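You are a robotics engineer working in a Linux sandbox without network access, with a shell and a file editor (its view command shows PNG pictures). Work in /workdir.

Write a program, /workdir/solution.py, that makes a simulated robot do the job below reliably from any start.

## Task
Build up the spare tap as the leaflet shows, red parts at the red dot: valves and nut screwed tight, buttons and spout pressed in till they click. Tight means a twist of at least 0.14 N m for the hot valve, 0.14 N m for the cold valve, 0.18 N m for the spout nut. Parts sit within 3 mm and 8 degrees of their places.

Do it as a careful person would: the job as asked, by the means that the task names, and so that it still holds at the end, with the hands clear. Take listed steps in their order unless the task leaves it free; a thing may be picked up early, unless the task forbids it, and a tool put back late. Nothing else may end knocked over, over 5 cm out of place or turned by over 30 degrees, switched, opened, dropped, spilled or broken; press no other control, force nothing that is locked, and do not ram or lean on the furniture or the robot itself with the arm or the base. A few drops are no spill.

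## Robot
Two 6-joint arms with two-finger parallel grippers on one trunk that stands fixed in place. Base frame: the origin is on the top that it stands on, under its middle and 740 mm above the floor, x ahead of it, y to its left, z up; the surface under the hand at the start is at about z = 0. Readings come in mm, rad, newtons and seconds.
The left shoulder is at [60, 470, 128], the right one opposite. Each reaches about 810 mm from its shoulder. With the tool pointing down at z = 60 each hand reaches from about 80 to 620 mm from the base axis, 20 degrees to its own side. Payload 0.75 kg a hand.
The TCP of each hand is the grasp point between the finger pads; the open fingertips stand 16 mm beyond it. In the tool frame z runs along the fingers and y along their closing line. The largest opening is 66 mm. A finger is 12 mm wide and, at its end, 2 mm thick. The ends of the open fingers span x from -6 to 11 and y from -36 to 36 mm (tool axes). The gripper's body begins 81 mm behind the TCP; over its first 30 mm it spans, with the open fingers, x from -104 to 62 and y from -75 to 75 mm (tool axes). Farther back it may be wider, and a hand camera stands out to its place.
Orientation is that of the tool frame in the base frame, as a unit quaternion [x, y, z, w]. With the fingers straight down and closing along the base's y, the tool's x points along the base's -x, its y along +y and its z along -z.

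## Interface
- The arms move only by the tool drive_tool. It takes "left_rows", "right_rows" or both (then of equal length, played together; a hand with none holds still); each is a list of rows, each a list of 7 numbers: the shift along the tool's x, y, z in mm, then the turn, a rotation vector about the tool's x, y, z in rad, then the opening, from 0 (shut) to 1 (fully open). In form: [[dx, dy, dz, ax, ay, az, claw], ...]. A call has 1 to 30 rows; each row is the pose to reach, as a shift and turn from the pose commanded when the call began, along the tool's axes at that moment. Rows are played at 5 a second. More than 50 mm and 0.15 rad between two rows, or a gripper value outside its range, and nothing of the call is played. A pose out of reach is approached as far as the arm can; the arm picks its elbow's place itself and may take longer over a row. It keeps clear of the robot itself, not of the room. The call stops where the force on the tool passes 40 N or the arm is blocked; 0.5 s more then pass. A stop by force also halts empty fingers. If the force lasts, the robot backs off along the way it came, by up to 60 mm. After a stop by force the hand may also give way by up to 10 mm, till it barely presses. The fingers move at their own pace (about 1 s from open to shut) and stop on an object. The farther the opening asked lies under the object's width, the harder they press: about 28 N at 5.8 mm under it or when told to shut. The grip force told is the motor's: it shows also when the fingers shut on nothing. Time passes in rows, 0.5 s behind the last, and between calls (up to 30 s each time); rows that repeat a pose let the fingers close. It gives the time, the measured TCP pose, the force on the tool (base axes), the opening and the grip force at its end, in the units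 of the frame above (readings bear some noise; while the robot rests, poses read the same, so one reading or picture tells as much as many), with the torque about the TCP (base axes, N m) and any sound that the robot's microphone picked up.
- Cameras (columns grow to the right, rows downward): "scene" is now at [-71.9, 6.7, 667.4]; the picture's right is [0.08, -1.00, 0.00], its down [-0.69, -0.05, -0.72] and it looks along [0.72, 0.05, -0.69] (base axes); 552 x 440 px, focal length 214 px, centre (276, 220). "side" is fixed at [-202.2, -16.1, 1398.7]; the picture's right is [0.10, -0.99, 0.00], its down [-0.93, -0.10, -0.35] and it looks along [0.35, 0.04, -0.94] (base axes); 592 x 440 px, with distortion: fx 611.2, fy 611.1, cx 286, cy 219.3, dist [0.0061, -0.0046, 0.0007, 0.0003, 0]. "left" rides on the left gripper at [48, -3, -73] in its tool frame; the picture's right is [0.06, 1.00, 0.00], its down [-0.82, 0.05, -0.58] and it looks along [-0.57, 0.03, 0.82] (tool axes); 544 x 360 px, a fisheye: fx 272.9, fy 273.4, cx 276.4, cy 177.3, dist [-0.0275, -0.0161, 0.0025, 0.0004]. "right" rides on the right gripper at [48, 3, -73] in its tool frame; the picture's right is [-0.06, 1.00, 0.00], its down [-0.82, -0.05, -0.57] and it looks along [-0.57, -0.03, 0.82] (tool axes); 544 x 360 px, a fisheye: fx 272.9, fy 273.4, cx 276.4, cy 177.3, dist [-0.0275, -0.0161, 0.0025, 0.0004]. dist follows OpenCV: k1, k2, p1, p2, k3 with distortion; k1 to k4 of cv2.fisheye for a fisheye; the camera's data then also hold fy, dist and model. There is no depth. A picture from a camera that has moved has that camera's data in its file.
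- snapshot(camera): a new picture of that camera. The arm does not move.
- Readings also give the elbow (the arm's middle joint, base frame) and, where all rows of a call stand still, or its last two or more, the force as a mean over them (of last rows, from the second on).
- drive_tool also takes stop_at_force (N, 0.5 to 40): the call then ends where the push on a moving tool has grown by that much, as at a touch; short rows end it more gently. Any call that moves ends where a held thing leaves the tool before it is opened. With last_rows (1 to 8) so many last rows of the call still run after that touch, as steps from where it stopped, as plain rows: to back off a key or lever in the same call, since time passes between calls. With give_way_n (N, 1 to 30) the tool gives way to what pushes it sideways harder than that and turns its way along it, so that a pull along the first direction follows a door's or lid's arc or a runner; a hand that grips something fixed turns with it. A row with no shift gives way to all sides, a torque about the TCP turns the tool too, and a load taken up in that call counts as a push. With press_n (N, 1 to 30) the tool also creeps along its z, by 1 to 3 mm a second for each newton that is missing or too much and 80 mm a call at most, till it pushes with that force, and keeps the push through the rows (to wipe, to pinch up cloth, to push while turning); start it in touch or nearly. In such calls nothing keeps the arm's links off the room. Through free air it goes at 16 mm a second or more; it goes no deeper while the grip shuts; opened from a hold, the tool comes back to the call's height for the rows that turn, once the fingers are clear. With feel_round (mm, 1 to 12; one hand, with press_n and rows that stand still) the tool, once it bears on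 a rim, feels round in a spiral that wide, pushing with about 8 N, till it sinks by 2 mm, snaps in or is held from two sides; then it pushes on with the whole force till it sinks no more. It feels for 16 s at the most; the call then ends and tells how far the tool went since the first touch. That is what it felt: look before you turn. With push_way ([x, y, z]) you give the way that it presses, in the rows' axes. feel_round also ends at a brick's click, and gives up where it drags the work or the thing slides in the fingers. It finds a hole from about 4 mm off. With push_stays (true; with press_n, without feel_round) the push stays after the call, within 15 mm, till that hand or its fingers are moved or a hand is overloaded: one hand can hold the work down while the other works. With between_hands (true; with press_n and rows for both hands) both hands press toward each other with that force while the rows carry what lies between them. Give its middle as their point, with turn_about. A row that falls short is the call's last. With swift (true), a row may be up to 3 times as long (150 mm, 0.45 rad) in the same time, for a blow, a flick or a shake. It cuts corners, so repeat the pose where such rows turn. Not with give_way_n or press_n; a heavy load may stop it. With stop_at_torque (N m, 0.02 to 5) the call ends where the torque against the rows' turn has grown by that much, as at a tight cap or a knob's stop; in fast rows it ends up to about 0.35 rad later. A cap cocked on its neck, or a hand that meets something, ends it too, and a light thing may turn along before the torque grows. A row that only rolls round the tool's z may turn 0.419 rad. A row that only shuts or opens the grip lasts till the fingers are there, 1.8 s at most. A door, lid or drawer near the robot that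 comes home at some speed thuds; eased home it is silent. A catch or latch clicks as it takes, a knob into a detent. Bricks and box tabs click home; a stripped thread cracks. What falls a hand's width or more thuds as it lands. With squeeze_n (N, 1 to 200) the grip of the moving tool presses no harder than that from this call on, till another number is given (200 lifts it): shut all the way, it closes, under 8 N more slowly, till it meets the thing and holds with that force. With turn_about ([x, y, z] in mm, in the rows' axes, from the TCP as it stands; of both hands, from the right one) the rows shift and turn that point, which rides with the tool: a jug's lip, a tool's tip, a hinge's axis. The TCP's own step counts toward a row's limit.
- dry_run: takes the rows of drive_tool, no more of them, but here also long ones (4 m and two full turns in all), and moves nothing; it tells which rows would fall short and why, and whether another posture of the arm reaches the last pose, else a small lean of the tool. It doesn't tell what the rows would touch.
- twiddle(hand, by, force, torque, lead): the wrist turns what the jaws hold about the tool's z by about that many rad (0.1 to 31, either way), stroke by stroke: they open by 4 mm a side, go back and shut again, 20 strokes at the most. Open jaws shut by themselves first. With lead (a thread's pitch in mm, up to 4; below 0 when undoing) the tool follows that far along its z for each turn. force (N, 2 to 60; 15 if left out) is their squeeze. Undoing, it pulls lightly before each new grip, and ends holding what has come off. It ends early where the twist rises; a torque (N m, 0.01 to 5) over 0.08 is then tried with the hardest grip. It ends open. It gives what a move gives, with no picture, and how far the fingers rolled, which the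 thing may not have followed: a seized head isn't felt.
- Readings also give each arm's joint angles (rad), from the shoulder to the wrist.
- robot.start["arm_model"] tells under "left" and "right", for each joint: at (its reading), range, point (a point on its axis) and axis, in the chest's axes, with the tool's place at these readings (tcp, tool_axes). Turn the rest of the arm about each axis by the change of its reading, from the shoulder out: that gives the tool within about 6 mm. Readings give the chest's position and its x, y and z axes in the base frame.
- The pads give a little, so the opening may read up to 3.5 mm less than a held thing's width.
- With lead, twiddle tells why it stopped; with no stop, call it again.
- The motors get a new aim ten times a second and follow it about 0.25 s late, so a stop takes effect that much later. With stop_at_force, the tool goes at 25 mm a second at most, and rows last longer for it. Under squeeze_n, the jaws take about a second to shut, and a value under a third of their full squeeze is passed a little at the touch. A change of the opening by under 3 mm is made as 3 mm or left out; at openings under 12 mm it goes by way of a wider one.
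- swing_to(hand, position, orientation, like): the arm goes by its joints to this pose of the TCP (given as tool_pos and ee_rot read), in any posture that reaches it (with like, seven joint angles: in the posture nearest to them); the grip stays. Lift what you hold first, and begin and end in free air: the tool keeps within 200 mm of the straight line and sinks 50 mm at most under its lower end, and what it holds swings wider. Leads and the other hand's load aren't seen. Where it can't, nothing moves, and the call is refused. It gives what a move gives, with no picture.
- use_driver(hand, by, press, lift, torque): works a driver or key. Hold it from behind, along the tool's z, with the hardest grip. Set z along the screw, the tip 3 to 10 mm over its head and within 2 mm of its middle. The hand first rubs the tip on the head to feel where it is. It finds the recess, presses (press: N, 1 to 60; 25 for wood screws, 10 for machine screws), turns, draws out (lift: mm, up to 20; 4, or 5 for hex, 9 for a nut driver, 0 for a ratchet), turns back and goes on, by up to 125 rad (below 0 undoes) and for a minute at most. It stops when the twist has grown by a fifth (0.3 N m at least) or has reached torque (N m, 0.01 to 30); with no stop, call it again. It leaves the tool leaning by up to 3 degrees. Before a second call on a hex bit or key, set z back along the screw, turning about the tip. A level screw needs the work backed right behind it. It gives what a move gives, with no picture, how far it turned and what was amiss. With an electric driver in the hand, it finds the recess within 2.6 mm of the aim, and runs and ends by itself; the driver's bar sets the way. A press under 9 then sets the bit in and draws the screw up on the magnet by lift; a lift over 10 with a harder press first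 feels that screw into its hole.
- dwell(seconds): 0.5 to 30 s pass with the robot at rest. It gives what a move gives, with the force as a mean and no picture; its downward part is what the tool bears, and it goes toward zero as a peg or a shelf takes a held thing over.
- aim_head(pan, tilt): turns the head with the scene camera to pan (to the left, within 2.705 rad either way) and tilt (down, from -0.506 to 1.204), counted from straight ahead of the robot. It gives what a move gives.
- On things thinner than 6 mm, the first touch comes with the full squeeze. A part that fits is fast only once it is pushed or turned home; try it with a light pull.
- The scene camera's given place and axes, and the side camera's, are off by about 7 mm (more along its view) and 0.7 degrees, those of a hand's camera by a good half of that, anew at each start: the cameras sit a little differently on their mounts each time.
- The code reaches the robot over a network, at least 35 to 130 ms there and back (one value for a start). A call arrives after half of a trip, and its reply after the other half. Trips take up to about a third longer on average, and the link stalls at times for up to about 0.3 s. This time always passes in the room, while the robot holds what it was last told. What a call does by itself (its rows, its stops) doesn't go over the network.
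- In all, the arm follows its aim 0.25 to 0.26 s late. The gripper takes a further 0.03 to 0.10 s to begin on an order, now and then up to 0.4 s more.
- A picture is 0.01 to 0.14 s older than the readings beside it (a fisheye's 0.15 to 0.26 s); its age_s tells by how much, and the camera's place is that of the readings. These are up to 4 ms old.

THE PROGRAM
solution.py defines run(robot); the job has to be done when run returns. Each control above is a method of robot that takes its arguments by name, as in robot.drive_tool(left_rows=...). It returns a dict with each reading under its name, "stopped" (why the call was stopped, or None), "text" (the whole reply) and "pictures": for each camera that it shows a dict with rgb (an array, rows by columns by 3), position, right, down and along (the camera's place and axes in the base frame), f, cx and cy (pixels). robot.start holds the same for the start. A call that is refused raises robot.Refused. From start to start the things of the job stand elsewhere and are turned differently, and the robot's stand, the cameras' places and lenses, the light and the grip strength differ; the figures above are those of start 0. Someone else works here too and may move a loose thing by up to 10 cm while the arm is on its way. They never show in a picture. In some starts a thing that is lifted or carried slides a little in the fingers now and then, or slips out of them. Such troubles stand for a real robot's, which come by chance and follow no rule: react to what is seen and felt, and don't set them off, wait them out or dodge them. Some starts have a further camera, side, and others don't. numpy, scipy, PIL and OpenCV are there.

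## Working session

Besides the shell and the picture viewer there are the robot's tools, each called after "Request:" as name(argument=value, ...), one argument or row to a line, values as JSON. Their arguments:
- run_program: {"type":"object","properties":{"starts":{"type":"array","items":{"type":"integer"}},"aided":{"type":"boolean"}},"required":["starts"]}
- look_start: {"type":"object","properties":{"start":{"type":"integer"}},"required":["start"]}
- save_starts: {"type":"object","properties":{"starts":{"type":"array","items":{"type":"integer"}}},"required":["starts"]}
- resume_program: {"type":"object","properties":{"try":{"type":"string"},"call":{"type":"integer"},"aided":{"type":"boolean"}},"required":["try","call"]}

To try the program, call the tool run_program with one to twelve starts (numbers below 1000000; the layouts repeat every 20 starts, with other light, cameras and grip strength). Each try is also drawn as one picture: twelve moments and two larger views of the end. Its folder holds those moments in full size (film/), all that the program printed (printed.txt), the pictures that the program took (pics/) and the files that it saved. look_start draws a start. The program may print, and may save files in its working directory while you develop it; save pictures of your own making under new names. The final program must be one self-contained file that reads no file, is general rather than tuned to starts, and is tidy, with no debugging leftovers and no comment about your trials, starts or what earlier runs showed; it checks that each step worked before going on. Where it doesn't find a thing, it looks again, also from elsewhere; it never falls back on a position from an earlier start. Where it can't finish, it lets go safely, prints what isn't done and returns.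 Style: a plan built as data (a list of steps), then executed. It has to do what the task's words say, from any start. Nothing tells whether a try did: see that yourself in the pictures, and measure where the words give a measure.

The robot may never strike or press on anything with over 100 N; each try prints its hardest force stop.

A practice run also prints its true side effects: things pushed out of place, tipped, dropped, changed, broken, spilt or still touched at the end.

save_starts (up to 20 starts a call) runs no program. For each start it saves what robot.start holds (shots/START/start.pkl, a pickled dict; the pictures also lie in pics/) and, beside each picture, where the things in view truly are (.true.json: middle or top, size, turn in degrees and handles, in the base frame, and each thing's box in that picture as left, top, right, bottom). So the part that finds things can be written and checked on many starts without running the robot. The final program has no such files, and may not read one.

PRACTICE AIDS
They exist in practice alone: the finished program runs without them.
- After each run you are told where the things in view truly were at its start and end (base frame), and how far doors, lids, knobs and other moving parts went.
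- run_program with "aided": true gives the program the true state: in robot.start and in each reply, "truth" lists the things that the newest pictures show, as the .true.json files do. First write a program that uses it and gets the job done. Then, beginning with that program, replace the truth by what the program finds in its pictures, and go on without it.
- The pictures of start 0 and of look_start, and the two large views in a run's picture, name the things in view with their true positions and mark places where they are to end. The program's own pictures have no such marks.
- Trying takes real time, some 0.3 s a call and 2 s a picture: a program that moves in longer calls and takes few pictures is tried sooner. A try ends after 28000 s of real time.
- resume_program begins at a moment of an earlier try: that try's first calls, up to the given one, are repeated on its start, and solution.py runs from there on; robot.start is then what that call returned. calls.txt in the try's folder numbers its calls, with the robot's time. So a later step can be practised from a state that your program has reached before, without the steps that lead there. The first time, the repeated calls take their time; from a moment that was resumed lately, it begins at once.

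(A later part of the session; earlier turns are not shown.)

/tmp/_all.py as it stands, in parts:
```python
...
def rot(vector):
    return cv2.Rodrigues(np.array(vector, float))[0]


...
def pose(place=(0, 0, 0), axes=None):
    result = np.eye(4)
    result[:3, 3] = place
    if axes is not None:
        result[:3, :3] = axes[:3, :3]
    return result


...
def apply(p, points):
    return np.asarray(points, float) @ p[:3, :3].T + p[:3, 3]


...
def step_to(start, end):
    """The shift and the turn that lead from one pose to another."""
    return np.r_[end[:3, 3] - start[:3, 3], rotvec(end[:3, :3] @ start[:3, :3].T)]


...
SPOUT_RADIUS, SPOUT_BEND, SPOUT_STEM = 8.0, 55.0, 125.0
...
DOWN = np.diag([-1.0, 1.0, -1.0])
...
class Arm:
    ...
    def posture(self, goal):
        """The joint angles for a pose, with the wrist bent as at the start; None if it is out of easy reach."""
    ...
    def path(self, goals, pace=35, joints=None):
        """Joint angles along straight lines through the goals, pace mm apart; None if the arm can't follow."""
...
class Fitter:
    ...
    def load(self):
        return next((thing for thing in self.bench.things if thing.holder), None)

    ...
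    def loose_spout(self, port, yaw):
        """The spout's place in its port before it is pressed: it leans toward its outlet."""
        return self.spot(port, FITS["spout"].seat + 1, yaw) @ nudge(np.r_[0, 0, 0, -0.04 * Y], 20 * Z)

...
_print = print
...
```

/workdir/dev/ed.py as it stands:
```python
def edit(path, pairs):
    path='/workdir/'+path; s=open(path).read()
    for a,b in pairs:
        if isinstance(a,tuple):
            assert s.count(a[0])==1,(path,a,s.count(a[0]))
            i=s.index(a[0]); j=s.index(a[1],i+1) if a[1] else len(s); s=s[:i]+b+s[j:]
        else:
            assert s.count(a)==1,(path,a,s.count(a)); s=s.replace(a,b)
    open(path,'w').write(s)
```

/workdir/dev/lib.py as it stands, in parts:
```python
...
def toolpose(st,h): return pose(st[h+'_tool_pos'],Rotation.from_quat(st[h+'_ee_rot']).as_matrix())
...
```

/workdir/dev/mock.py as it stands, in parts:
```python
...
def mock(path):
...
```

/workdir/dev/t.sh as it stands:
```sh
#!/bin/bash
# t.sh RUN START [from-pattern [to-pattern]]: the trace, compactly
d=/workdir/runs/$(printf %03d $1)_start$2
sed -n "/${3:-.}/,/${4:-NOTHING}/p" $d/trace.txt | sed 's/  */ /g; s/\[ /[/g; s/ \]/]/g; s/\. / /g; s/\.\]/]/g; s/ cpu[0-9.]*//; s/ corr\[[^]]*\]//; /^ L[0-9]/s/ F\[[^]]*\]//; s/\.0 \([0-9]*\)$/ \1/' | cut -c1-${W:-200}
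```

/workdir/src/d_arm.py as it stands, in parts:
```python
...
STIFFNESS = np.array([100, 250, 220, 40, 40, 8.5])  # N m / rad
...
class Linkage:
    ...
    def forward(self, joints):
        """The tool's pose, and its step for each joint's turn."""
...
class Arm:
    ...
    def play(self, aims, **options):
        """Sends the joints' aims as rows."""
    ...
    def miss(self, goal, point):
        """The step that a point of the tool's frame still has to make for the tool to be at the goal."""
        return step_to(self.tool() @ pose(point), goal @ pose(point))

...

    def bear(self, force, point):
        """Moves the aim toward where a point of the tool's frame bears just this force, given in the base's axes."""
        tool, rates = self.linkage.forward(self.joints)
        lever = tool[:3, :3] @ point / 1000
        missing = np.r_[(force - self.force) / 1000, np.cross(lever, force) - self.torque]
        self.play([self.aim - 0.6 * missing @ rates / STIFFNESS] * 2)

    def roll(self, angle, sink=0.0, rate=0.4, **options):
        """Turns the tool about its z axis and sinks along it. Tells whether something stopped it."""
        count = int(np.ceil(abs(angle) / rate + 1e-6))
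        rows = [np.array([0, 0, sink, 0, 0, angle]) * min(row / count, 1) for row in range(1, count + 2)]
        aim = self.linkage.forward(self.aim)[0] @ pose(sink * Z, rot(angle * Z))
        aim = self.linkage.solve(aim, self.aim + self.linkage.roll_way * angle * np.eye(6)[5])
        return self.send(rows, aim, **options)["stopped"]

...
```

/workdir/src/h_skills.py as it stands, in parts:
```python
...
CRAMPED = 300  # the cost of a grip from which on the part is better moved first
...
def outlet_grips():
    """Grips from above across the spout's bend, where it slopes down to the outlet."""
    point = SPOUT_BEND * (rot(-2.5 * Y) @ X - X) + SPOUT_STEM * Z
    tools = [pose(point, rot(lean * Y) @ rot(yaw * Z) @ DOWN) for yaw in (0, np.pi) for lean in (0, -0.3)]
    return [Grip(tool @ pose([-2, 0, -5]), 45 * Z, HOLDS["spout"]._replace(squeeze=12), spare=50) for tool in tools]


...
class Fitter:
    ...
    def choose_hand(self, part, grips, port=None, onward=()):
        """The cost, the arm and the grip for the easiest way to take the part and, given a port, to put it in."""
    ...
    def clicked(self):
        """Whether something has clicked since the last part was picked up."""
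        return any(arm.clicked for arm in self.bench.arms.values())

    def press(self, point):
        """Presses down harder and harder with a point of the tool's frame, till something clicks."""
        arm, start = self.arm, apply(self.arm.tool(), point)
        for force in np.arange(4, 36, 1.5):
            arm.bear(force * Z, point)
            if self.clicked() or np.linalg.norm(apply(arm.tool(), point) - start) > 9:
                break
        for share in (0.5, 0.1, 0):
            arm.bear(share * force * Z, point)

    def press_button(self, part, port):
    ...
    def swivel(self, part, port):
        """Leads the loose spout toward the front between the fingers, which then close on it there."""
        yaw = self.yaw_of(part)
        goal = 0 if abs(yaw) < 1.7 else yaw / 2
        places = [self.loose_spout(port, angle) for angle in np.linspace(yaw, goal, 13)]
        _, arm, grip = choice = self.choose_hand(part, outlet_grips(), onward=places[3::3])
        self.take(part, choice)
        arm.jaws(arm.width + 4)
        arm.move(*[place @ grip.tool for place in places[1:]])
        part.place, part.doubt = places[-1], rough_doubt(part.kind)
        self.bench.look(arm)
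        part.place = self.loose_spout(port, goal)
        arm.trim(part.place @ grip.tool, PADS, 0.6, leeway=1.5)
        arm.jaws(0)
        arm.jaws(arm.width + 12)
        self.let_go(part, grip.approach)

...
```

Request:
run_program(
  starts=[46,104,19,12,48,50,51,54],
  aided=true,
)

```text
start 46: the program ran to its end; ended at 1123 s after 676 calls; force stops 0; side effects: none; picture: runs/066_start46/film.png
truly, at the start (base frame, mm): valve jumper middle [223.0, 140.0, 42.0], turned -90.0 degrees; fibre washer middle [223.0, 80.0, 35.0], turned -90.0 degrees; valve shroud middle [368.0, 145.0, 41.0], turned -90.0 degrees; cross head middle [338.0, 240.0, 33.0], turned -110.0 degrees; valve jumper middle [223.0, -180.0, 42.0], turned -90.0 degrees; fibre washer middle [223.0, -120.0, 35.0], turned -90.0 degrees; valve shroud middle [368.0, -185.0, 41.0], turned -90.0 degrees; cross head middle [338.0, -280.0, 33.0], turned -70.0 degrees; spout seal middle [223.0, 15.0, 36.0], turned -90.0 degrees; hot valve middle [298.0, 155.0, 60.0], turned -90.0 degrees; index button middle [253.0, 225.0, 30.0], turned -90.0 degrees; cold valve middle [298.0, -195.0, 60.0], turned -90.0 degrees; index button middle [253.0, -265.0, 30.0], turned -90.0 degrees; spout nut middle [223.0, -55.0, 33.0], turned -90.0 degrees; swan neck spout middle [425.0, -205.0, 117.0], turned 180.0 degrees; mixer body middle [350.0, -20.0, 56.0], turned -90.0 degrees
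truly, at the end (base frame, mm): valve jumper middle [323.0, 54.0, 78.0], turned -75.0 degrees; fibre washer middle [323.0, 54.0, 81.0], turned -75.0 degrees; valve shroud middle [324.0, 54.0, 99.0], turned -121.0 degrees; cross head middle [323.0, 54.0, 125.0], turned -89.0 degrees; valve jumper middle [323.0, -96.0, 78.0], turned -91.0 degrees; fibre washer middle [322.0, -95.0, 81.0], turned -73.0 degrees; valve shroud middle [322.0, -96.0, 99.0], turned -149.0 degrees; cross head middle [322.0, -96.0, 125.0], turned -1.0 degrees; spout seal middle [323.0, -21.0, 88.0], turned -115.0 degrees; hot valve middle [323.0, 54.0, 106.0], turned -105.0 degrees; index button middle [323.0, 54.0, 141.0], turned -77.0 degrees; cold valve middle [323.0, -96.0, 106.0], turned -75.0 degrees; index button middle [323.0, -96.0, 141.0], turned -76.0 degrees; spout nut middle [323.0, -21.0, 84.0], turned -145.0 degrees; swan neck spout middle [267.0, -21.0, 153.0], turned -90.0 degrees; mixer body middle [349.0, -21.0, 56.0], turned -90.0 degrees
c676 done 189 looks
c676 wall 2187 cpu 188

start 104: the program ran to its end; ended at 1159 s after 678 calls; force stops 0; side effects: none; picture: runs/066_start104/film.png
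truly, at the start (base frame, mm): valve jumper middle [223.0, 140.0, 42.0], turned -90.0 degrees; fibre washer middle [223.0, 80.0, 35.0], turned -90.0 degrees; valve shroud middle [368.0, 145.0, 41.0], turned -90.0 degrees; cross head middle [338.0, 240.0, 33.0], turned -110.0 degrees; valve jumper middle [223.0, -180.0, 42.0], turned -90.0 degrees; fibre washer middle [223.0, -120.0, 35.0], turned -90.0 degrees; valve shroud middle [368.0, -185.0, 41.0], turned -90.0 degrees; cross head middle [338.0, -280.0, 33.0], turned -70.0 degrees; spout seal middle [223.0, 15.0, 36.0], turned -90.0 degrees; hot valve middle [298.0, 155.0, 60.0], turned -90.0 degrees; index button middle [253.0, 225.0, 30.0], turned -90.0 degrees; cold valve middle [298.0, -195.0, 60.0], turned -90.0 degrees; index button middle [253.0, -265.0, 30.0], turned -90.0 degrees; spout nut middle [223.0, -55.0, 33.0], turned -90.0 degrees; swan neck spout middle [425.0, -205.0, 117.0], turned -180.0 degrees; mixer body middle [350.0, -20.0, 56.0], turned -90.0 degrees
truly, at the end (base frame, mm): valve jumper middle [323.0, 55.0, 78.0], turned -90.0 degrees; fibre washer middle [322.0, 54.0, 81.0], turned -75.0 degrees; valve shroud middle [323.0, 55.0, 99.0], turned -135.0 degrees; cross head middle [322.0, 55.0, 125.0], turned -90.0 degrees; valve jumper middle [323.0, -94.0, 78.0], turned -83.0 degrees; fibre washer middle [323.0, -95.0, 81.0], turned -105.0 degrees; valve shroud middle [323.0, -96.0, 99.0], turned -148.0 degrees; cross head middle [323.0, -96.0, 125.0], turned 0.0 degrees; spout seal middle [323.0, -20.0, 88.0], turned -106.0 degrees; hot valve middle [323.0, 55.0, 106.0], turned -132.0 degrees; index button middle [323.0, 55.0, 141.0], turned -89.0 degrees; cold valve middle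 [323.0, -95.0, 106.0], turned -75.0 degrees; index button middle [323.0, -95.0, 141.0], turned -104.0 degrees; spout nut middle [323.0, -20.0, 84.0], turned 150.0 degrees; swan neck spout middle [267.0, -20.0, 153.0], turned -90.0 degrees; mixer body middle [349.0, -20.0, 56.0], turned -90.0 degrees
c678 done 179 looks
c678 wall 2404 cpu 185

start 19: the program ran to its end; ended at 1244 s after 675 calls; force stops 0; side effects: none; picture: runs/066_start19/film.png
truly, at the start (base frame, mm): valve jumper middle [223.0, 140.0, 42.0], turned -90.0 degrees; fibre washer middle [223.0, 80.0, 35.0], turned -90.0 degrees; valve shroud middle [368.0, 145.0, 41.0], turned -90.0 degrees; cross head middle [338.0, 240.0, 33.0], turned -110.0 degrees; valve jumper middle [223.0, -180.0, 42.0], turned -90.0 degrees; fibre washer middle [223.0, -120.0, 35.0], turned -90.0 degrees; valve shroud middle [368.0, -185.0, 41.0], turned -90.0 degrees; cross head middle [338.0, -280.0, 33.0], turned -70.0 degrees; spout seal middle [223.0, 15.0, 36.0], turned -90.0 degrees; hot valve middle [298.0, 155.0, 60.0], turned -90.0 degrees; index button middle [253.0, 225.0, 30.0], turned -90.0 degrees; cold valve middle [298.0, -195.0, 60.0], turned -90.0 degrees; index button middle [253.0, -265.0, 30.0], turned -90.0 degrees; spout nut middle [223.0, -55.0, 33.0], turned -90.0 degrees; swan neck spout middle [425.0, -205.0, 117.0], turned 180.0 degrees; mixer body middle [350.0, -20.0, 56.0], turned -90.0 degrees
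truly, at the end (base frame, mm): valve jumper middle [323.0, 54.0, 78.0], turned -90.0 degrees; fibre washer middle [323.0, 54.0, 81.0], turned -88.0 degrees; valve shroud middle [324.0, 54.0, 99.0], turned -120.0 degrees; cross head middle [323.0, 54.0, 125.0], turned -90.0 degrees; valve jumper middle [323.0, -95.0, 78.0], turned -92.0 degrees; fibre washer middle [322.0, -95.0, 81.0], turned -105.0 degrees; valve shroud middle [322.0, -96.0, 99.0], turned -165.0 degrees; cross head middle [322.0, -96.0, 125.0], turned 89.0 degrees; spout seal middle [323.0, -20.0, 88.0], turned -105.0 degrees; hot valve middle [323.0, 54.0, 106.0], turned -104.0 degrees; index button middle [323.0, 54.0, 141.0], turned -74.0 degrees; cold valve middle [323.0, -96.0, 106.0], turned -80.0 degrees; index button middle [323.0, -96.0, 141.0], turned -94.0 degrees; spout nut middle [323.0, -21.0, 84.0], turned -124.0 degrees; swan neck spout middle [267.0, -19.0, 153.0], turned -91.0 degrees; mixer body middle [349.0, -21.0, 56.0], turned -90.0 degrees
c435 cross head onto the cold valve: the head isn't where it was
c675 done 194 looks
c675 wall 2327 cpu 241

start 12: the program ran to its end; ended at 1252 s after 715 calls; force stops 0; side effects: none; picture: runs/066_start12/film.png
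truly, at the start (base frame, mm): valve jumper middle [173.0, 140.0, 42.0], turned -90.0 degrees; fibre washer middle [173.0, 80.0, 35.0], turned -90.0 degrees; valve shroud middle [318.0, 145.0, 41.0], turned -90.0 degrees; cross head middle [288.0, 240.0, 33.0], turned -110.0 degrees; valve jumper middle [173.0, -180.0, 42.0], turned -90.0 degrees; fibre washer middle [173.0, -120.0, 35.0], turned -90.0 degrees; valve shroud middle [318.0, -185.0, 41.0], turned -90.0 degrees; cross head middle [288.0, -280.0, 33.0], turned -70.0 degrees; spout seal middle [173.0, 15.0, 36.0], turned -90.0 degrees; hot valve middle [248.0, 155.0, 60.0], turned -90.0 degrees; index button middle [203.0, 225.0, 30.0], turned -90.0 degrees; cold valve middle [248.0, -195.0, 60.0], turned -90.0 degrees; index button middle [203.0, -265.0, 30.0], turned -90.0 degrees; spout nut middle [173.0, -55.0, 33.0], turned -90.0 degrees; swan neck spout middle [375.0, -205.0, 117.0], turned 180.0 degrees; mixer body middle [300.0, -20.0, 56.0], turned -90.0 degrees
truly, at the end (base frame, mm): valve jumper middle [273.0, 54.0, 78.0], turned -75.0 degrees; fibre washer middle [273.0, 55.0, 81.0], turned -61.0 degrees; valve shroud middle [273.0, 55.0, 99.0], turned -60.0 degrees; cross head middle [274.0, 55.0, 125.0], turned -89.0 degrees; valve jumper middle [273.0, -95.0, 78.0], turned -90.0 degrees; fibre washer middle [272.0, -96.0, 81.0], turned -105.0 degrees; valve shroud middle [272.0, -96.0, 99.0], turned 134.0 degrees; cross head middle [273.0, -96.0, 125.0], turned 0.0 degrees; spout seal middle [273.0, -21.0, 88.0], turned -120.0 degrees; hot valve middle [274.0, 54.0, 106.0], turned -105.0 degrees; index button middle [274.0, 54.0, 141.0], turned -110.0 degrees; cold valve middle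 [273.0, -96.0, 106.0], turned -105.0 degrees; index button middle [273.0, -96.0, 141.0], turned -75.0 degrees; spout nut middle [273.0, -21.0, 84.0], turned 126.0 degrees; swan neck spout middle [217.0, -19.0, 153.0], turned -91.0 degrees; mixer leaflet middle [516.0, 242.0, 133.0], turned -90.0 degrees
c565 red button pressed in: the button isn't where it was
c715 done 195 looks
c715 wall 2518 cpu 208

start 48: the program ran to its end; ended at 1087 s after 672 calls; force stops 0; side effects: none; picture: runs/066_start48/film.png
truly, at the start (base frame, mm): valve jumper middle [223.0, 90.0, 42.0], turned -90.0 degrees; fibre washer middle [223.0, 30.0, 35.0], turned -90.0 degrees; valve shroud middle [368.0, 95.0, 41.0], turned -90.0 degrees; cross head middle [338.0, 190.0, 33.0], turned -110.0 degrees; valve jumper middle [223.0, -230.0, 42.0], turned -90.0 degrees; fibre washer middle [223.0, -170.0, 35.0], turned -90.0 degrees; valve shroud middle [368.0, -235.0, 41.0], turned -90.0 degrees; cross head middle [338.0, -330.0, 33.0], turned -70.0 degrees; spout seal middle [223.0, -35.0, 36.0], turned -90.0 degrees; hot valve middle [298.0, 105.0, 60.0], turned -90.0 degrees; index button middle [253.0, 175.0, 30.0], turned -90.0 degrees; cold valve middle [298.0, -245.0, 60.0], turned -90.0 degrees; index button middle [253.0, -315.0, 30.0], turned -90.0 degrees; spout nut middle [223.0, -105.0, 33.0], turned -90.0 degrees; swan neck spout middle [425.0, -255.0, 117.0], turned 180.0 degrees; mixer body middle [350.0, -70.0, 56.0], turned -90.0 degrees
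truly, at the end (base frame, mm): valve jumper middle [323.0, 4.0, 78.0], turned -93.0 degrees; fibre washer middle [323.0, 5.0, 81.0], turned -57.0 degrees; valve shroud middle [322.0, 5.0, 99.0], turned -61.0 degrees; cross head middle [323.0, 4.0, 125.0], turned -89.0 degrees; valve jumper middle [323.0, -146.0, 78.0], turned -107.0 degrees; fibre washer middle [322.0, -145.0, 81.0], turned -106.0 degrees; valve shroud middle [322.0, -146.0, 99.0], turned -149.0 degrees; cross head middle [322.0, -146.0, 125.0], turned 0.0 degrees; spout seal middle [323.0, -70.0, 88.0], turned -106.0 degrees; hot valve middle [323.0, 5.0, 106.0], turned -104.0 degrees; index button middle [323.0, 5.0, 141.0], turned -68.0 degrees; cold valve middle [322.0, -145.0, 106.0], turned -75.0 degrees; index button middle [322.0, -145.0, 141.0], turned -105.0 degrees; spout nut middle [323.0, -70.0, 84.0], turned -175.0 degrees; swan neck spout middle [267.0, -72.0, 153.0], turned -89.0 degrees; mixer body middle [349.0, -70.0, 56.0], turned -90.0 degrees
c672 done 169 looks
c672 wall 2380 cpu 177

start 50: the program ran to its end; ended at 1294 s after 727 calls; force stops 0; side effects: none; picture: runs/066_start50/film.png
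truly, at the start (base frame, mm): valve jumper middle [273.0, 140.0, 42.0], turned -90.0 degrees; fibre washer middle [273.0, 80.0, 35.0], turned -90.0 degrees; valve shroud middle [418.0, 145.0, 41.0], turned -90.0 degrees; cross head middle [388.0, 240.0, 33.0], turned -110.0 degrees; valve jumper middle [273.0, -180.0, 42.0], turned -90.0 degrees; fibre washer middle [273.0, -120.0, 35.0], turned -90.0 degrees; valve shroud middle [418.0, -185.0, 41.0], turned -90.0 degrees; cross head middle [388.0, -280.0, 33.0], turned -70.0 degrees; spout seal middle [273.0, 15.0, 36.0], turned -90.0 degrees; hot valve middle [348.0, 155.0, 60.0], turned -90.0 degrees; index button middle [303.0, 225.0, 30.0], turned -90.0 degrees; cold valve middle [348.0, -195.0, 60.0], turned -90.0 degrees; index button middle [303.0, -265.0, 30.0], turned -90.0 degrees; spout nut middle [273.0, -55.0, 33.0], turned -90.0 degrees; swan neck spout middle [475.0, -205.0, 117.0], turned -180.0 degrees; mixer body middle [400.0, -20.0, 56.0], turned -90.0 degrees
truly, at the end (base frame, mm): valve jumper middle [372.0, 54.0, 78.0], turned -76.0 degrees; fibre washer middle [372.0, 55.0, 81.0], turned -75.0 degrees; valve shroud middle [372.0, 55.0, 99.0], turned -135.0 degrees; cross head middle [372.0, 55.0, 125.0], turned -89.0 degrees; valve jumper middle [373.0, -95.0, 78.0], turned -75.0 degrees; fibre washer middle [373.0, -95.0, 81.0], turned -121.0 degrees; valve shroud middle [372.0, -95.0, 99.0], turned 44.0 degrees; cross head middle [372.0, -96.0, 125.0], turned -1.0 degrees; spout seal middle [373.0, -20.0, 88.0], turned -106.0 degrees; hot valve middle [373.0, 55.0, 106.0], turned -99.0 degrees; index button middle [373.0, 55.0, 141.0], turned -107.0 degrees; cold valve middle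 [373.0, -95.0, 106.0], turned -74.0 degrees; index button middle [373.0, -95.0, 141.0], turned -43.0 degrees; spout nut middle [373.0, -20.0, 84.0], turned 174.0 degrees; swan neck spout middle [372.0, 39.0, 152.0], turned -179.0 degrees; mixer body middle [399.0, -20.0, 56.0], turned -90.0 degrees
c619 spout pressed in: no hand gets at the spout
c625 spout pressed in: no hand gets at the spout
c655 spout pressed in: no hand gets at the spout
c661 spout pressed in: no hand gets at the spout
c691 spout pressed in: no hand gets at the spout
c697 spout pressed in: no hand gets at the spout
c727 spout pressed in: no hand gets at the spout
c727 0, in carry_out
    raise setback
  File "solution.py", line 2076, in carry_out
    return step.skill(fitter, part, port)
           
  File "solution.py", line 2026, in fit_spout
    self.swivel(part, port)
    
  File "solution.py", line 2009, in swivel
    self.take(part, choice)
    
  File "solution.py", line 1664, in take
    raise Lost(f"no hand gets at the {part.kind}")
<run_path>.Lost: no hand gets at the spout

c727 wall 2436 cpu 295

start 51: the program ran to its end; ended at 1079 s after 647 calls; force stops 0; side effects: none; picture: runs/066_start51/film.png
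truly, at the start (base frame, mm): valve jumper middle [273.0, 190.0, 42.0], turned -90.0 degrees; fibre washer middle [273.0, 130.0, 35.0], turned -90.0 degrees; valve shroud middle [418.0, 195.0, 41.0], turned -90.0 degrees; cross head middle [388.0, 290.0, 33.0], turned -110.0 degrees; valve jumper middle [273.0, -130.0, 42.0], turned -90.0 degrees; fibre washer middle [273.0, -70.0, 35.0], turned -90.0 degrees; valve shroud middle [418.0, -135.0, 41.0], turned -90.0 degrees; cross head middle [388.0, -230.0, 33.0], turned -70.0 degrees; spout seal middle [273.0, 65.0, 36.0], turned -90.0 degrees; hot valve middle [348.0, 205.0, 60.0], turned -90.0 degrees; index button middle [303.0, 275.0, 30.0], turned -90.0 degrees; cold valve middle [348.0, -145.0, 60.0], turned -90.0 degrees; index button middle [303.0, -215.0, 30.0], turned -90.0 degrees; spout nut middle [273.0, -5.0, 33.0], turned -90.0 degrees; swan neck spout middle [475.0, -155.0, 117.0], turned 180.0 degrees; mixer body middle [400.0, 30.0, 56.0], turned -90.0 degrees
truly, at the end (base frame, mm): valve jumper middle [372.0, 105.0, 78.0], turned -56.0 degrees; fibre washer middle [372.0, 105.0, 81.0], turned -82.0 degrees; valve shroud middle [373.0, 106.0, 99.0], turned -120.0 degrees; cross head middle [372.0, 105.0, 125.0], turned -88.0 degrees; valve jumper middle [372.0, -44.0, 78.0], turned -107.0 degrees; fibre washer middle [372.0, -45.0, 81.0], turned -111.0 degrees; valve shroud middle [373.0, -46.0, 99.0], turned -75.0 degrees; cross head middle [372.0, -45.0, 125.0], turned 0.0 degrees; spout seal middle [372.0, 30.0, 88.0], turned -75.0 degrees; hot valve middle [372.0, 105.0, 106.0], turned -104.0 degrees; index button middle [372.0, 105.0, 141.0], turned -105.0 degrees; cold valve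 middle [372.0, -45.0, 106.0], turned -74.0 degrees; index button middle [372.0, -45.0, 141.0], turned -104.0 degrees; spout nut middle [372.0, 30.0, 84.0], turned -154.0 degrees; swan neck spout middle [316.0, 32.0, 153.0], turned -92.0 degrees; mixer body middle [399.0, 30.0, 56.0], turned -90.0 degrees
c647 done 176 looks
c647 wall 2328 cpu 181

start 54: the program ran to its end; ended at 1254 s after 682 calls; force stops 0; side effects: none; picture: runs/066_start54/film.png
truly, at the start (base frame, mm): valve jumper middle [273.0, 190.0, 42.0], turned -90.0 degrees; fibre washer middle [273.0, 130.0, 35.0], turned -90.0 degrees; valve shroud middle [418.0, 195.0, 41.0], turned -90.0 degrees; cross head middle [388.0, 290.0, 33.0], turned -110.0 degrees; valve jumper middle [273.0, -130.0, 42.0], turned -90.0 degrees; fibre washer middle [273.0, -70.0, 35.0], turned -90.0 degrees; valve shroud middle [418.0, -135.0, 41.0], turned -90.0 degrees; cross head middle [388.0, -230.0, 33.0], turned -70.0 degrees; spout seal middle [273.0, 65.0, 36.0], turned -90.0 degrees; hot valve middle [348.0, 205.0, 60.0], turned -90.0 degrees; index button middle [303.0, 275.0, 30.0], turned -90.0 degrees; cold valve middle [348.0, -145.0, 60.0], turned -90.0 degrees; index button middle [303.0, -215.0, 30.0], turned -90.0 degrees; spout nut middle [273.0, -5.0, 33.0], turned -90.0 degrees; swan neck spout middle [475.0, -155.0, 117.0], turned -180.0 degrees; mixer body middle [399.0, 30.0, 56.0], turned -90.0 degrees
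truly, at the end (base frame, mm): valve jumper middle [374.0, 106.0, 78.0], turned -74.0 degrees; fibre washer middle [372.0, 106.0, 81.0], turned -75.0 degrees; valve shroud middle [372.0, 106.0, 99.0], turned -60.0 degrees; cross head middle [372.0, 106.0, 125.0], turned -90.0 degrees; valve jumper middle [372.0, -43.0, 78.0], turned -95.0 degrees; fibre washer middle [372.0, -44.0, 81.0], turned -105.0 degrees; valve shroud middle [373.0, -44.0, 99.0], turned -59.0 degrees; cross head middle [372.0, -45.0, 125.0], turned 0.0 degrees; spout seal middle [373.0, 31.0, 88.0], turned -76.0 degrees; hot valve middle [373.0, 105.0, 106.0], turned -106.0 degrees; index button middle [373.0, 105.0, 141.0], turned -76.0 degrees; cold valve middle [373.0, -45.0, 106.0], turned -74.0 degrees; index button middle [373.0, -45.0, 141.0], turned -90.0 degrees; spout nut middle [373.0, 30.0, 84.0], turned -124.0 degrees; swan neck spout middle [401.0, 83.0, 152.0], turned 151.0 degrees; mixer body middle [399.0, 30.0, 56.0], turned -90.0 degrees
c574 spout pressed in: no hand gets at the spout
c580 spout pressed in: no hand gets at the spout
c610 spout pressed in: no hand gets at the spout
c616 spout pressed in: no hand gets at the spout
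c646 spout pressed in: no hand gets at the spout
c652 spout pressed in: no hand gets at the spout
c682 spout pressed in: no hand gets at the spout
c682 0, in carry_out
    raise setback
  File "solution.py", line 2076, in carry_out
    return step.skill(fitter, part, port)
           
  File "solution.py", line 2026, in fit_spout
    self.swivel(part, port)
    
  File "solution.py", line 2009, in swivel
    self.take(part, choice)
    
  File "solution.py", line 1664, in take
    raise Lost(f"no hand gets at the {part.kind}")
<run_path>.Lost: no hand gets at the spout

c682 wall 2316 cpu 286
```

```bash
cd /workdir/dev; for s in 19 12 48 51 54; do echo "== $s"; W=140 ./t.sh 66 $s "STEP 14" | grep -v "bear\|peck\|travel\|checkpoint" | awk '/PRINT/{exit} /choose_hand/{n++} n>=2{print}' | sed 's/ c[0-9]* m0[.0-9]* | spout//' ; done
```

```text
== 19
 choose_hand 65 left lean17 spare50 own0
 L188 l m0.23/115 at[4.8 -4.1 36.6] tilt[1.4 3.7] yaw-75 true[-5 57 128] -165 2
 L189 l m0.19/139 at[3.1 -1.4 36.6] tilt[1.8 2.7] yaw-75 true[-5 57 128] -165 2
 trim None c635 miss[-0.4 0.5 -0.6]
 jaws 0 -> 16.5 grip 9.9
 jaws 20.5 -> 20.7 grip 0.0
 L190 l m0.22/144 at[0.9 -2.6 35.8] tilt[1 0.8] yaw-2 true[-49 1 129] -91 2
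 trim None c642 miss[0.3 0.3 0.5]
 jaws 0 -> 16.5 grip 10.1
 jaws 28.5 -> 28.6 grip 0.0
 L191 l m0.26/192 at[10.2 -1.2 35.6] tilt[-1.8 0.4] yaw-1 true[-50 1 128] -91 2
 choose_hand 137 left lean78 spare20 own0
 L192 l m0.27/218 at[10.1 0.2 35.5] tilt[-2.2 0.5] yaw-1 true[-50 1 128] -91 2
 L193 l m0.19/245 at[9.9 0.2 35.4] tilt[-2.1 0.4] yaw-1 true[-50 1 128] -91 2
 trim None c657 miss[-0.2 -0.2 -1.2]
 jaws 0 -> 17.2 grip 33.2
 [669 drive_tool] heard: snap
== 12
 choose_hand 51 left lean0 spare50 own0
 L189 l m0.30/66 at[7.6 3 35.8] tilt[0 0.8] yaw-58 true[-21 50 128] -148 2
 L190 l m0.28/92 at[6.4 2.8 35.8] tilt[0.4 0.7] yaw-58 true[-21 50 128] -148 2
 trim None c669 miss[0.8 -0.4 0.1]
 jaws 0 -> 16.8 grip 9.6
 jaws 20.8 -> 20.7 grip 0.1
 L191 l m0.16/82 at[24 0.6 35.8] tilt[-7 -0.3] yaw-4 true[-49 2 129] -92 2
 trim None c676 miss[-0.1 0.4 0.1]
 jaws 0 -> 16.4 grip 9.3
 jaws 28.4 -> 28.5 grip 0.1
 L192 l m0.24/191 at[10.7 -0.3 35.9] tilt[-1.9 -0] yaw-1 true[-49 0 129] -90 2
 choose_hand 137 left lean78 spare20 own0
 L193 l m0.31/212 at[9.1 0.3 35.4] tilt[-1.2 0.2] yaw-1 true[-49 0 129] -90 2
 L194 l m0.19/252 at[8.9 0.2 35.4] tilt[-1.2 0.3] yaw-1 true[-49 0 129] -90 2
 trim None c695 miss[1.1 0.2 -1.5]
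 jaws 0 -> 17.2 grip 31.7
 [709 drive_tool] heard: snap
== 48
 choose_hand 40 right lean0 spare50 own0
 L163 r m0.34/70 at[5 1.6 35.8] tilt[0.1 0.5] yaw-27 true[-43 27 128] -117 2
 L164 r m0.32/92 at[4.3 1.6 35.8] tilt[0.6 0.3] yaw-27 true[-43 27 128] -117 2
 trim None c627 miss[0.4 0.6 -0.1]
 jaws 0 -> 16.8 grip 10.2
 jaws 20.8 -> 20.8 grip 0.1
 L165 r m0.28/97 at[6.1 -2.8 35.8] tilt[-0.5 1.1] yaw-2 true[-49 2 128] -92 2
 trim None c635 miss[0.4 0.5 0.1]
 jaws 0 -> 16.4 grip 10.7
 jaws 28.4 -> 28.3 grip 0.1
 L166 r m0.24/195 at[10.5 -0.4 35.5] tilt[-2.2 0.3] yaw-0 true[-50 0 128] -90 2
 choose_hand 137 right lean78 spare20 own0
 L167 r m0.30/209 at[7.9 -1.4 35.5] tilt[-1.3 0.3] yaw1 true[-50 0 128] -90 2
 L168 r m0.21/261 at[8.2 -0.6 35.6] tilt[-1.4 -0] yaw1 true[-50 0 128] -90 2
 trim None c653 miss[0.8 -0.4 -1.1]
 jaws 0 -> 17.2 grip 27.9
 [666 drive_tool] heard: snap
== 51
 choose_hand 31 left lean0 spare50 own0
 L170 l m0.20/107 at[12.2 -5.2 34.9] tilt[-0.5 3.7] yaw-90 true[10 60 128] 179 3
 L171 l m0.22/145 at[12.2 -4.1 34.8] tilt[-0.5 2.9] yaw-90 true[10 60 128] 179 3
 trim None c606 miss[-0.2 -0.1 0]
 jaws 0 -> 16.4 grip 12.3
 jaws 20.4 -> 20.3 grip 0.1
 L172 l m0.16/151 at[6.1 -0 35.9] tilt[0.9 -0.5] yaw-2 true[-50 2 128] -92 3
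 trim None c613 miss[-0.5 -0 -0.3]
 jaws 0 -> 16.8 grip 11.9
 jaws 28.8 -> 28.5 grip 0.0
 L173 l m0.23/194 at[10.2 0.5 35.7] tilt[-2.2 -0.4] yaw-1 true[-50 1 128] -91 3
 choose_hand 137 left lean78 spare20 own0
 L174 l m0.29/199 at[10.1 2.1 35.8] tilt[-2.3 -0.4] yaw-1 true[-50 1 128] -91 3
 L175 l m0.24/215 at[9.8 1.5 35.8] tilt[-2.2 -0.1] yaw-1 true[-50 1 128] -91 3
 trim None c630 miss[0.5 -0.5 -0.3]
 jaws 0 -> 17.2 grip 31.1
 [641 drive_tool] heard: snap
== 54
 choose_hand inf left lean0 spare50 own0
```

```bash
cd /workdir/dev && export OMP_NUM_THREADS=1 OPENBLAS_NUM_THREADS=1 && cat > yd.py <<'E'
from lib import *
import lib,re
for s in sys.argv[2:]:
    d=f'/workdir/runs/{int(sys.argv[1]):03d}_start{s}'; log=pickle.load(open(d+'/log.pkl','rb'))
    k=max(i for i,(n,kw,r) in enumerate(log) if 'snap' in str(r.get('heard'))); side='left' if 'left_rows' in log[k][1] else 'right'
    j=max(i for i in range(k) if log[i][0]=='drive_tool' and log[i][2][side+'_grip_width']>25)
    T0=toolpose(log[j][2],side)
    lib._print(s,side,'yaw',*[f'{np.degrees(step_to(T0,toolpose(r,side))[5]):.1f}' for n,kw,r in log[j:k+5] if n=='drive_tool'])
    lib._print('      true',*[[t['yaw'] for t in r['truth'] if 'neck' in t['name']] for n,kw,r in log[j:k+5:3] if 'truth' in r])
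    lib._print('      Tz',*[f'{r[side+"_ft_torque"][2]:.2f}' for n,kw,r in log[j:k+5] if n=='drive_tool'])
E
python3 yd.py 66 19 12 48 51 46 104; python3 - <<'E'
import sys; sys.path.insert(0,'.')
from mock import *
for s in (50,54):
    f,spare,hot=mock(f'/workdir/runs/066_start{s}/ck_14.pkl'); part=spare[0]
    point = SPOUT_BEND * (rot(-2.5 * Y) @ X - X) + SPOUT_STEM * Z
    for ang in (2.5,1.9):
      point = SPOUT_BEND * (rot(-ang * Y) @ X - X) + SPOUT_STEM * Z
      for side,arm in f.bench.arms.items():
        for yaw in (0,np.pi):
          for lean in (0,-0.5):
            t=pose(point, rot(lean * Y) @ rot(yaw * Z) @ DOWN)@pose([-2,0,-5])
            js=[arm.posture(f.loose_spout(0,np.radians(a))@pose(67*Z)@t) for a in range(-180,181,20)]
            if ang==2.5: lib._print(s,ang,side[0],f'{yaw:.0f} {lean:4}',*['  . ' if j is None else f'{j[5]:4.1f}' for j in js])
E
```

```text
19 left yaw 0.0 -0.0 0.1 -0.0 -0.1 -0.2 -0.2 -0.2 -0.4 -0.7 -0.4 -0.2 -0.2 -0.4 -0.3 -0.5
      true [-91.0] [-91.0] [-91.0] [-92.0] [-91.0] [-91.0]
      Tz 0.01 -0.03 0.09 0.10 0.02 -0.02 -0.05 0.00 -0.03 -0.07 -0.04 -0.03 0.04 0.07 -0.07 0.10
12 left yaw 0.0 0.1 0.2 0.1 -0.0 -0.0 -0.1 -0.1 -0.2 -0.0 -0.1 -0.3 -0.3 0.0 -0.4 -0.4 -0.6 -0.7
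      true [-90.0] [-91.0] [-91.0] [-91.0] [-92.0] [-91.0]
      Tz 0.01 0.02 0.05 0.02 0.02 -0.07 -0.02 -0.04 0.01 -0.06 -0.06 0.03 -0.07 -0.04 0.12 0.04 -0.05 -0.04
48 right yaw 0.0 0.1 0.4 0.2 0.5 0.5 0.5 0.4 0.7 0.5 0.5 0.5 0.3 0.5 0.9 1.0 1.0
      true [-90.0] [-89.0] [-89.0] [-89.0] [-89.0] [-89.0]
      Tz -0.02 -0.02 -0.03 0.00 0.01 -0.02 0.04 0.05 -0.01 0.10 -0.06 0.06 0.02 -0.09 -0.14 -0.02 -0.07
51 left yaw 0.0 -0.0 -0.4 -0.4 -0.6 -0.8 -0.8 -1.0 -1.0 -1.3 -1.0 -1.1 -1.4 -1.4 -1.4
      true [-91.0] [-91.0] [-92.0] [-92.0] [-92.0]
      Tz -0.01 0.01 0.07 0.01 0.05 -0.04 -0.05 -0.06 -0.03 -0.01 0.01 0.09 0.09 -0.09 0.02
46 left yaw 0.0 0.1 0.1 0.1 0.1 -0.1 -0.1 -0.1 -0.2 -0.1 -0.1 -0.5 -0.5 -0.5
      true [-89.0] [-89.0] [-90.0] [-90.0] [-90.0]
      Tz -0.04 -0.04 0.02 -0.03 0.09 0.01 -0.09 0.04 -0.08 0.10 0.18 0.09 0.08 -0.04
104 left yaw 0.0 -0.0 -0.5 0.0 -0.4 -0.6 -0.3 -0.5 -0.4 0.4 0.5 0.4 0.4 0.4
      true [-90.0] [-90.0] [-91.0] [-90.0] [-90.0]
      Tz -0.02 0.08 0.00 -0.03 0.01 -0.03 -0.04 0.02 0.00 0.00 0.06 -0.12 -0.12 0.02
50 2.5 l 0    0   .    .    .    .    .  -0.4 -0.0  0.4   .    .    .    .    .    .    .    .    .    .    . 
50 2.5 l 0 -0.5   .    .    .    .  -1.0 -0.6 -0.0  0.5  1.0  1.2   .    .    .    .    .    .    .    .    . 
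50 2.5 l 3    0   .    .    .    .    .   2.7   .  -2.7   .    .    .    .    .    .    .    .    .    .    . 
50 2.5 l 3 -0.5   .    .    .    .   2.1  2.5   .  -2.6 -2.2 -1.9   .    .    .    .    .    .    .    .    . 
50 2.5 r 0    0   .    .    .    .    .    .    .    .    .    .   0.7  0.3 -0.2 -0.6 -1.0   .    .    .    . 
50 2.5 r 0 -0.5   .    .    .    .    .    .    .    .    .   1.2  0.9  0.4 -0.2 -0.8 -1.2 -1.3   .    .    . 
50 2.5 r 3    0   .    .    .    .    .    .    .    .    .    .  -2.4 -2.9  3.0  2.6  2.1   .    .    .    . 
50 2.5 r 3 -0.5   .    .    .    .    .    .    .    .    .  -1.9 -2.2 -2.7  2.9  2.4  2.0  1.8   .    .    . 
54 2.5 l 0    0   .    .    .    .  -0.9 -0.5 -0.1  0.3  0.8   .    .    .    .    .    .    .    .    .    . 
54 2.5 l 0 -0.5   .    .    .  -1.3 -1.1 -0.7 -0.1  0.5  1.0  1.3   .    .    .    .    .    .    .    .    . 
54 2.5 l 3    0   .    .    .    .   2.2  2.6   .  -2.8 -2.4   .    .    .    .    .    .    .    .    .    . 
54 2.5 l 3 -0.5   .    .    .   1.8  2.0  2.4  3.0 -2.7 -2.2 -1.8   .    .    .    .    .    .    .    .    . 
54 2.5 r 0    0   .    .    .    .    .    .    .    .    .    .    .   0.3 -0.1 -0.5   .    .    .    .    . 
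54 2.5 r 0 -0.5   .    .    .    .    .    .    .    .    .    .   0.9  0.5 -0.1 -0.7 -1.1   .    .    .    . 
54 2.5 r 3    0   .    .    .    .    .    .    .    .    .    .    .  -2.8   .   2.6   .    .    .    .    . 
54 2.5 r 3 -0.5   .    .    .    .    .    .    .    .    .    .  -2.2 -2.7   .   2.5  2.1   .    .    .    . 
```

```bash
cd /workdir && export OMP_NUM_THREADS=1 OPENBLAS_NUM_THREADS=1 && python3 - <<'E'
import sys; sys.path.insert(0,'dev')
from ed import edit
edit('src/h_skills.py',[
("for yaw in (0, np.pi) for lean in (0, -0.3)]","for yaw in (0, np.pi) for lean in (0, -0.4, -0.8)]"),
('''        goal = 0 if abs(yaw) < 1.7 else yaw / 2
        places = [self.loose_spout(port, angle) for angle in np.linspace(yaw, goal, 13)]
        _, arm, grip = choice = self.choose_hand(part, outlet_grips(), onward=places[3::3])
''','''        for goal in (0, yaw / 2):
            places = [self.loose_spout(port, angle) for angle in np.linspace(yaw, goal, 16)]
            cost, arm, grip = choice = self.choose_hand(part, outlet_grips(), onward=places[3::3])
            if cost < CRAMPED:
                break
'''),
('''        arm, start = self.arm, apply(self.arm.tool(), point)
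        for force in np.arange(4, 36, 1.5):
            arm.bear(force * Z, point)
            if self.clicked() or np.linalg.norm(apply(arm.tool(), point) - start) > 9:
                break
        for share in (0.5, 0.1, 0):
            arm.bear(share * force * Z, point)
''','''        arm, start = self.arm, self.arm.tool()
        for force in np.arange(4, 36, 1.5):
            arm.bear(force * Z, point, start)
            if self.clicked() or np.linalg.norm(arm.miss(start, point)[:3]) > 9:
                break
        for share in (0.5, 0.1, 0):
            arm.bear(share * force * Z, point, arm.tool())
'''),
])
edit('src/d_arm.py',[(('    def bear(','    def roll('),'''    def bear(self, force, point, start):
        """Moves the aim toward where a point of the tool's frame bears just this force, given in the base's axes.
        About the vertical, the tool doesn't give way but turns back toward a pose."""
        tool, rates = self.linkage.forward(self.joints)
        lever = tool[:3, :3] @ point / 1000
        missing = np.r_[(force - self.force) / 1000, np.cross(lever, force) - self.torque]
        missing[5] = -14 * self.miss(start, point)[5]
        self.play([self.aim - 0.6 * missing @ rates / STIFFNESS] * 2)

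''')])
E
cd dev; cat m1.py m3.py m4.py; ls ../runs | grep ^060; grep -h "DROP\|drop" ../runs/060_*/trace.txt | grep -i "spout\|neck" | cut -c1-200 | head
```

```text
from mock import *
f,spare,hot=mock(f'/workdir/runs/060_start{sys.argv[1]}/ck_0.pkl')
for step,p in zip(PLAN[:-1],spare): p.place=f.spot(step.port*hot,FITS[p.kind].seat)
route=Room.route
def r(s,goal,opening,pace):
    try: return route(s,goal,opening,pace)
    except Setback:
        a=s.arm; lib._print(a.tool()[:3,3],a.joints,a.posture(a.tool()),a.posture(goal),[round(s.gaps(a.calibration.tool(a,j),opening).min()) for j in a.sweep(a.joints,a.posture(goal))],[s.above(t,250)[2,3] for t in (a.tool(),goal)]); raise
Room.route=r
try: f.fit_spout(spare[-1],0)
except Setback as e: lib._print(e)
lib._print('; '.join(' '.join(l.split()).replace('miss[0. 0. 0.]','') for l in lib.LOG if 'travel' in l or 'choose' in l))
from mock import *
rng=np.random.default_rng(int(sys.argv[2]))
for kind in sys.argv[3:]:
  out=[]
  for k in range(int(os.environ.get('N',3))):
    f,spare,hot=mock(f'/workdir/runs/060_start{sys.argv[1]}/ck_0.pkl'); n=[s.kind for s in PLAN].index(kind); part=spare[n]; f.bench.things.remove(part)
    for step,p in zip(PLAN[:n],spare): p.place=f.spot(step.port*hot,FITS[p.kind].seat)
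    while 1:
        pl=pose([rng.uniform(-125,125),rng.uniform(-250,250),50],Rotation.random(random_state=rng).as_matrix())
        for _ in range(5): pl=laid_down(part,pl)
        if tilt_of(pl)>0.5 and f.room().tree.query(apply(pl,part.skin))[0].min()>4 and (abs(pl[1,3])>110 or abs(pl[0,3]-10)>40): break
    part.place=pl; f.bench.things.append(part); lib.LOG.clear(); t0=time.time()
    for _ in range(4):
        try: f.fetch(part,PLAN[n].port*hot); e='ok'; break
        except Setback as x:
            e=str(x)[-22:]
            if 'edge' not in e: break
            part.place=pose(part.place[:3,3]*[1,1,0]) if tilt_of(part.place)<0.7 else laid_down(part,part.place)
    lib._print(kind,pl[:2,3].round(),f'{np.degrees(tilt_of(pl)):.0f}:',*[' '.join(l.split()[1:])+';' for l in lib.LOG if ('choose' in l or 'free_spot' in l) and 'inf' not in l],e,f'{time.time()-t0:.0f}s')
from mock import *
exec(open('/workdir/dev/x26.py').read(),lib.__dict__)
f,spare,hot=mock(f'/workdir/runs/062_start{sys.argv[1]}/ck_0.pkl')
for n,g in eval(sys.argv[2]):
    lib.LOG.clear(); lib.tip_over(f,spare[n],PLAN[n].port*hot,g); lib._print([l for l in lib.LOG if 'TIP' in l or 'choose' in l])
b,c=viewof(f'/workdir/runs/062_start{sys.argv[1]}/L003.pkl')
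class S: picture=c; match=0.3
Bench.look=lambda *a:S
try: f.find_again(spare[1],-75); lib.right(f,spare[1],-75)
except Exception as e: lib._print(repr(e))
lib._print([l for l in lib.LOG if 'inspect' in l])
060_start26
060_start28
060_start31
060_start39
DROP 14 spout 0.63
DROP 14 spout 0.63
DROP 14 spout 0.63
DROP 14 spout 0.63
```

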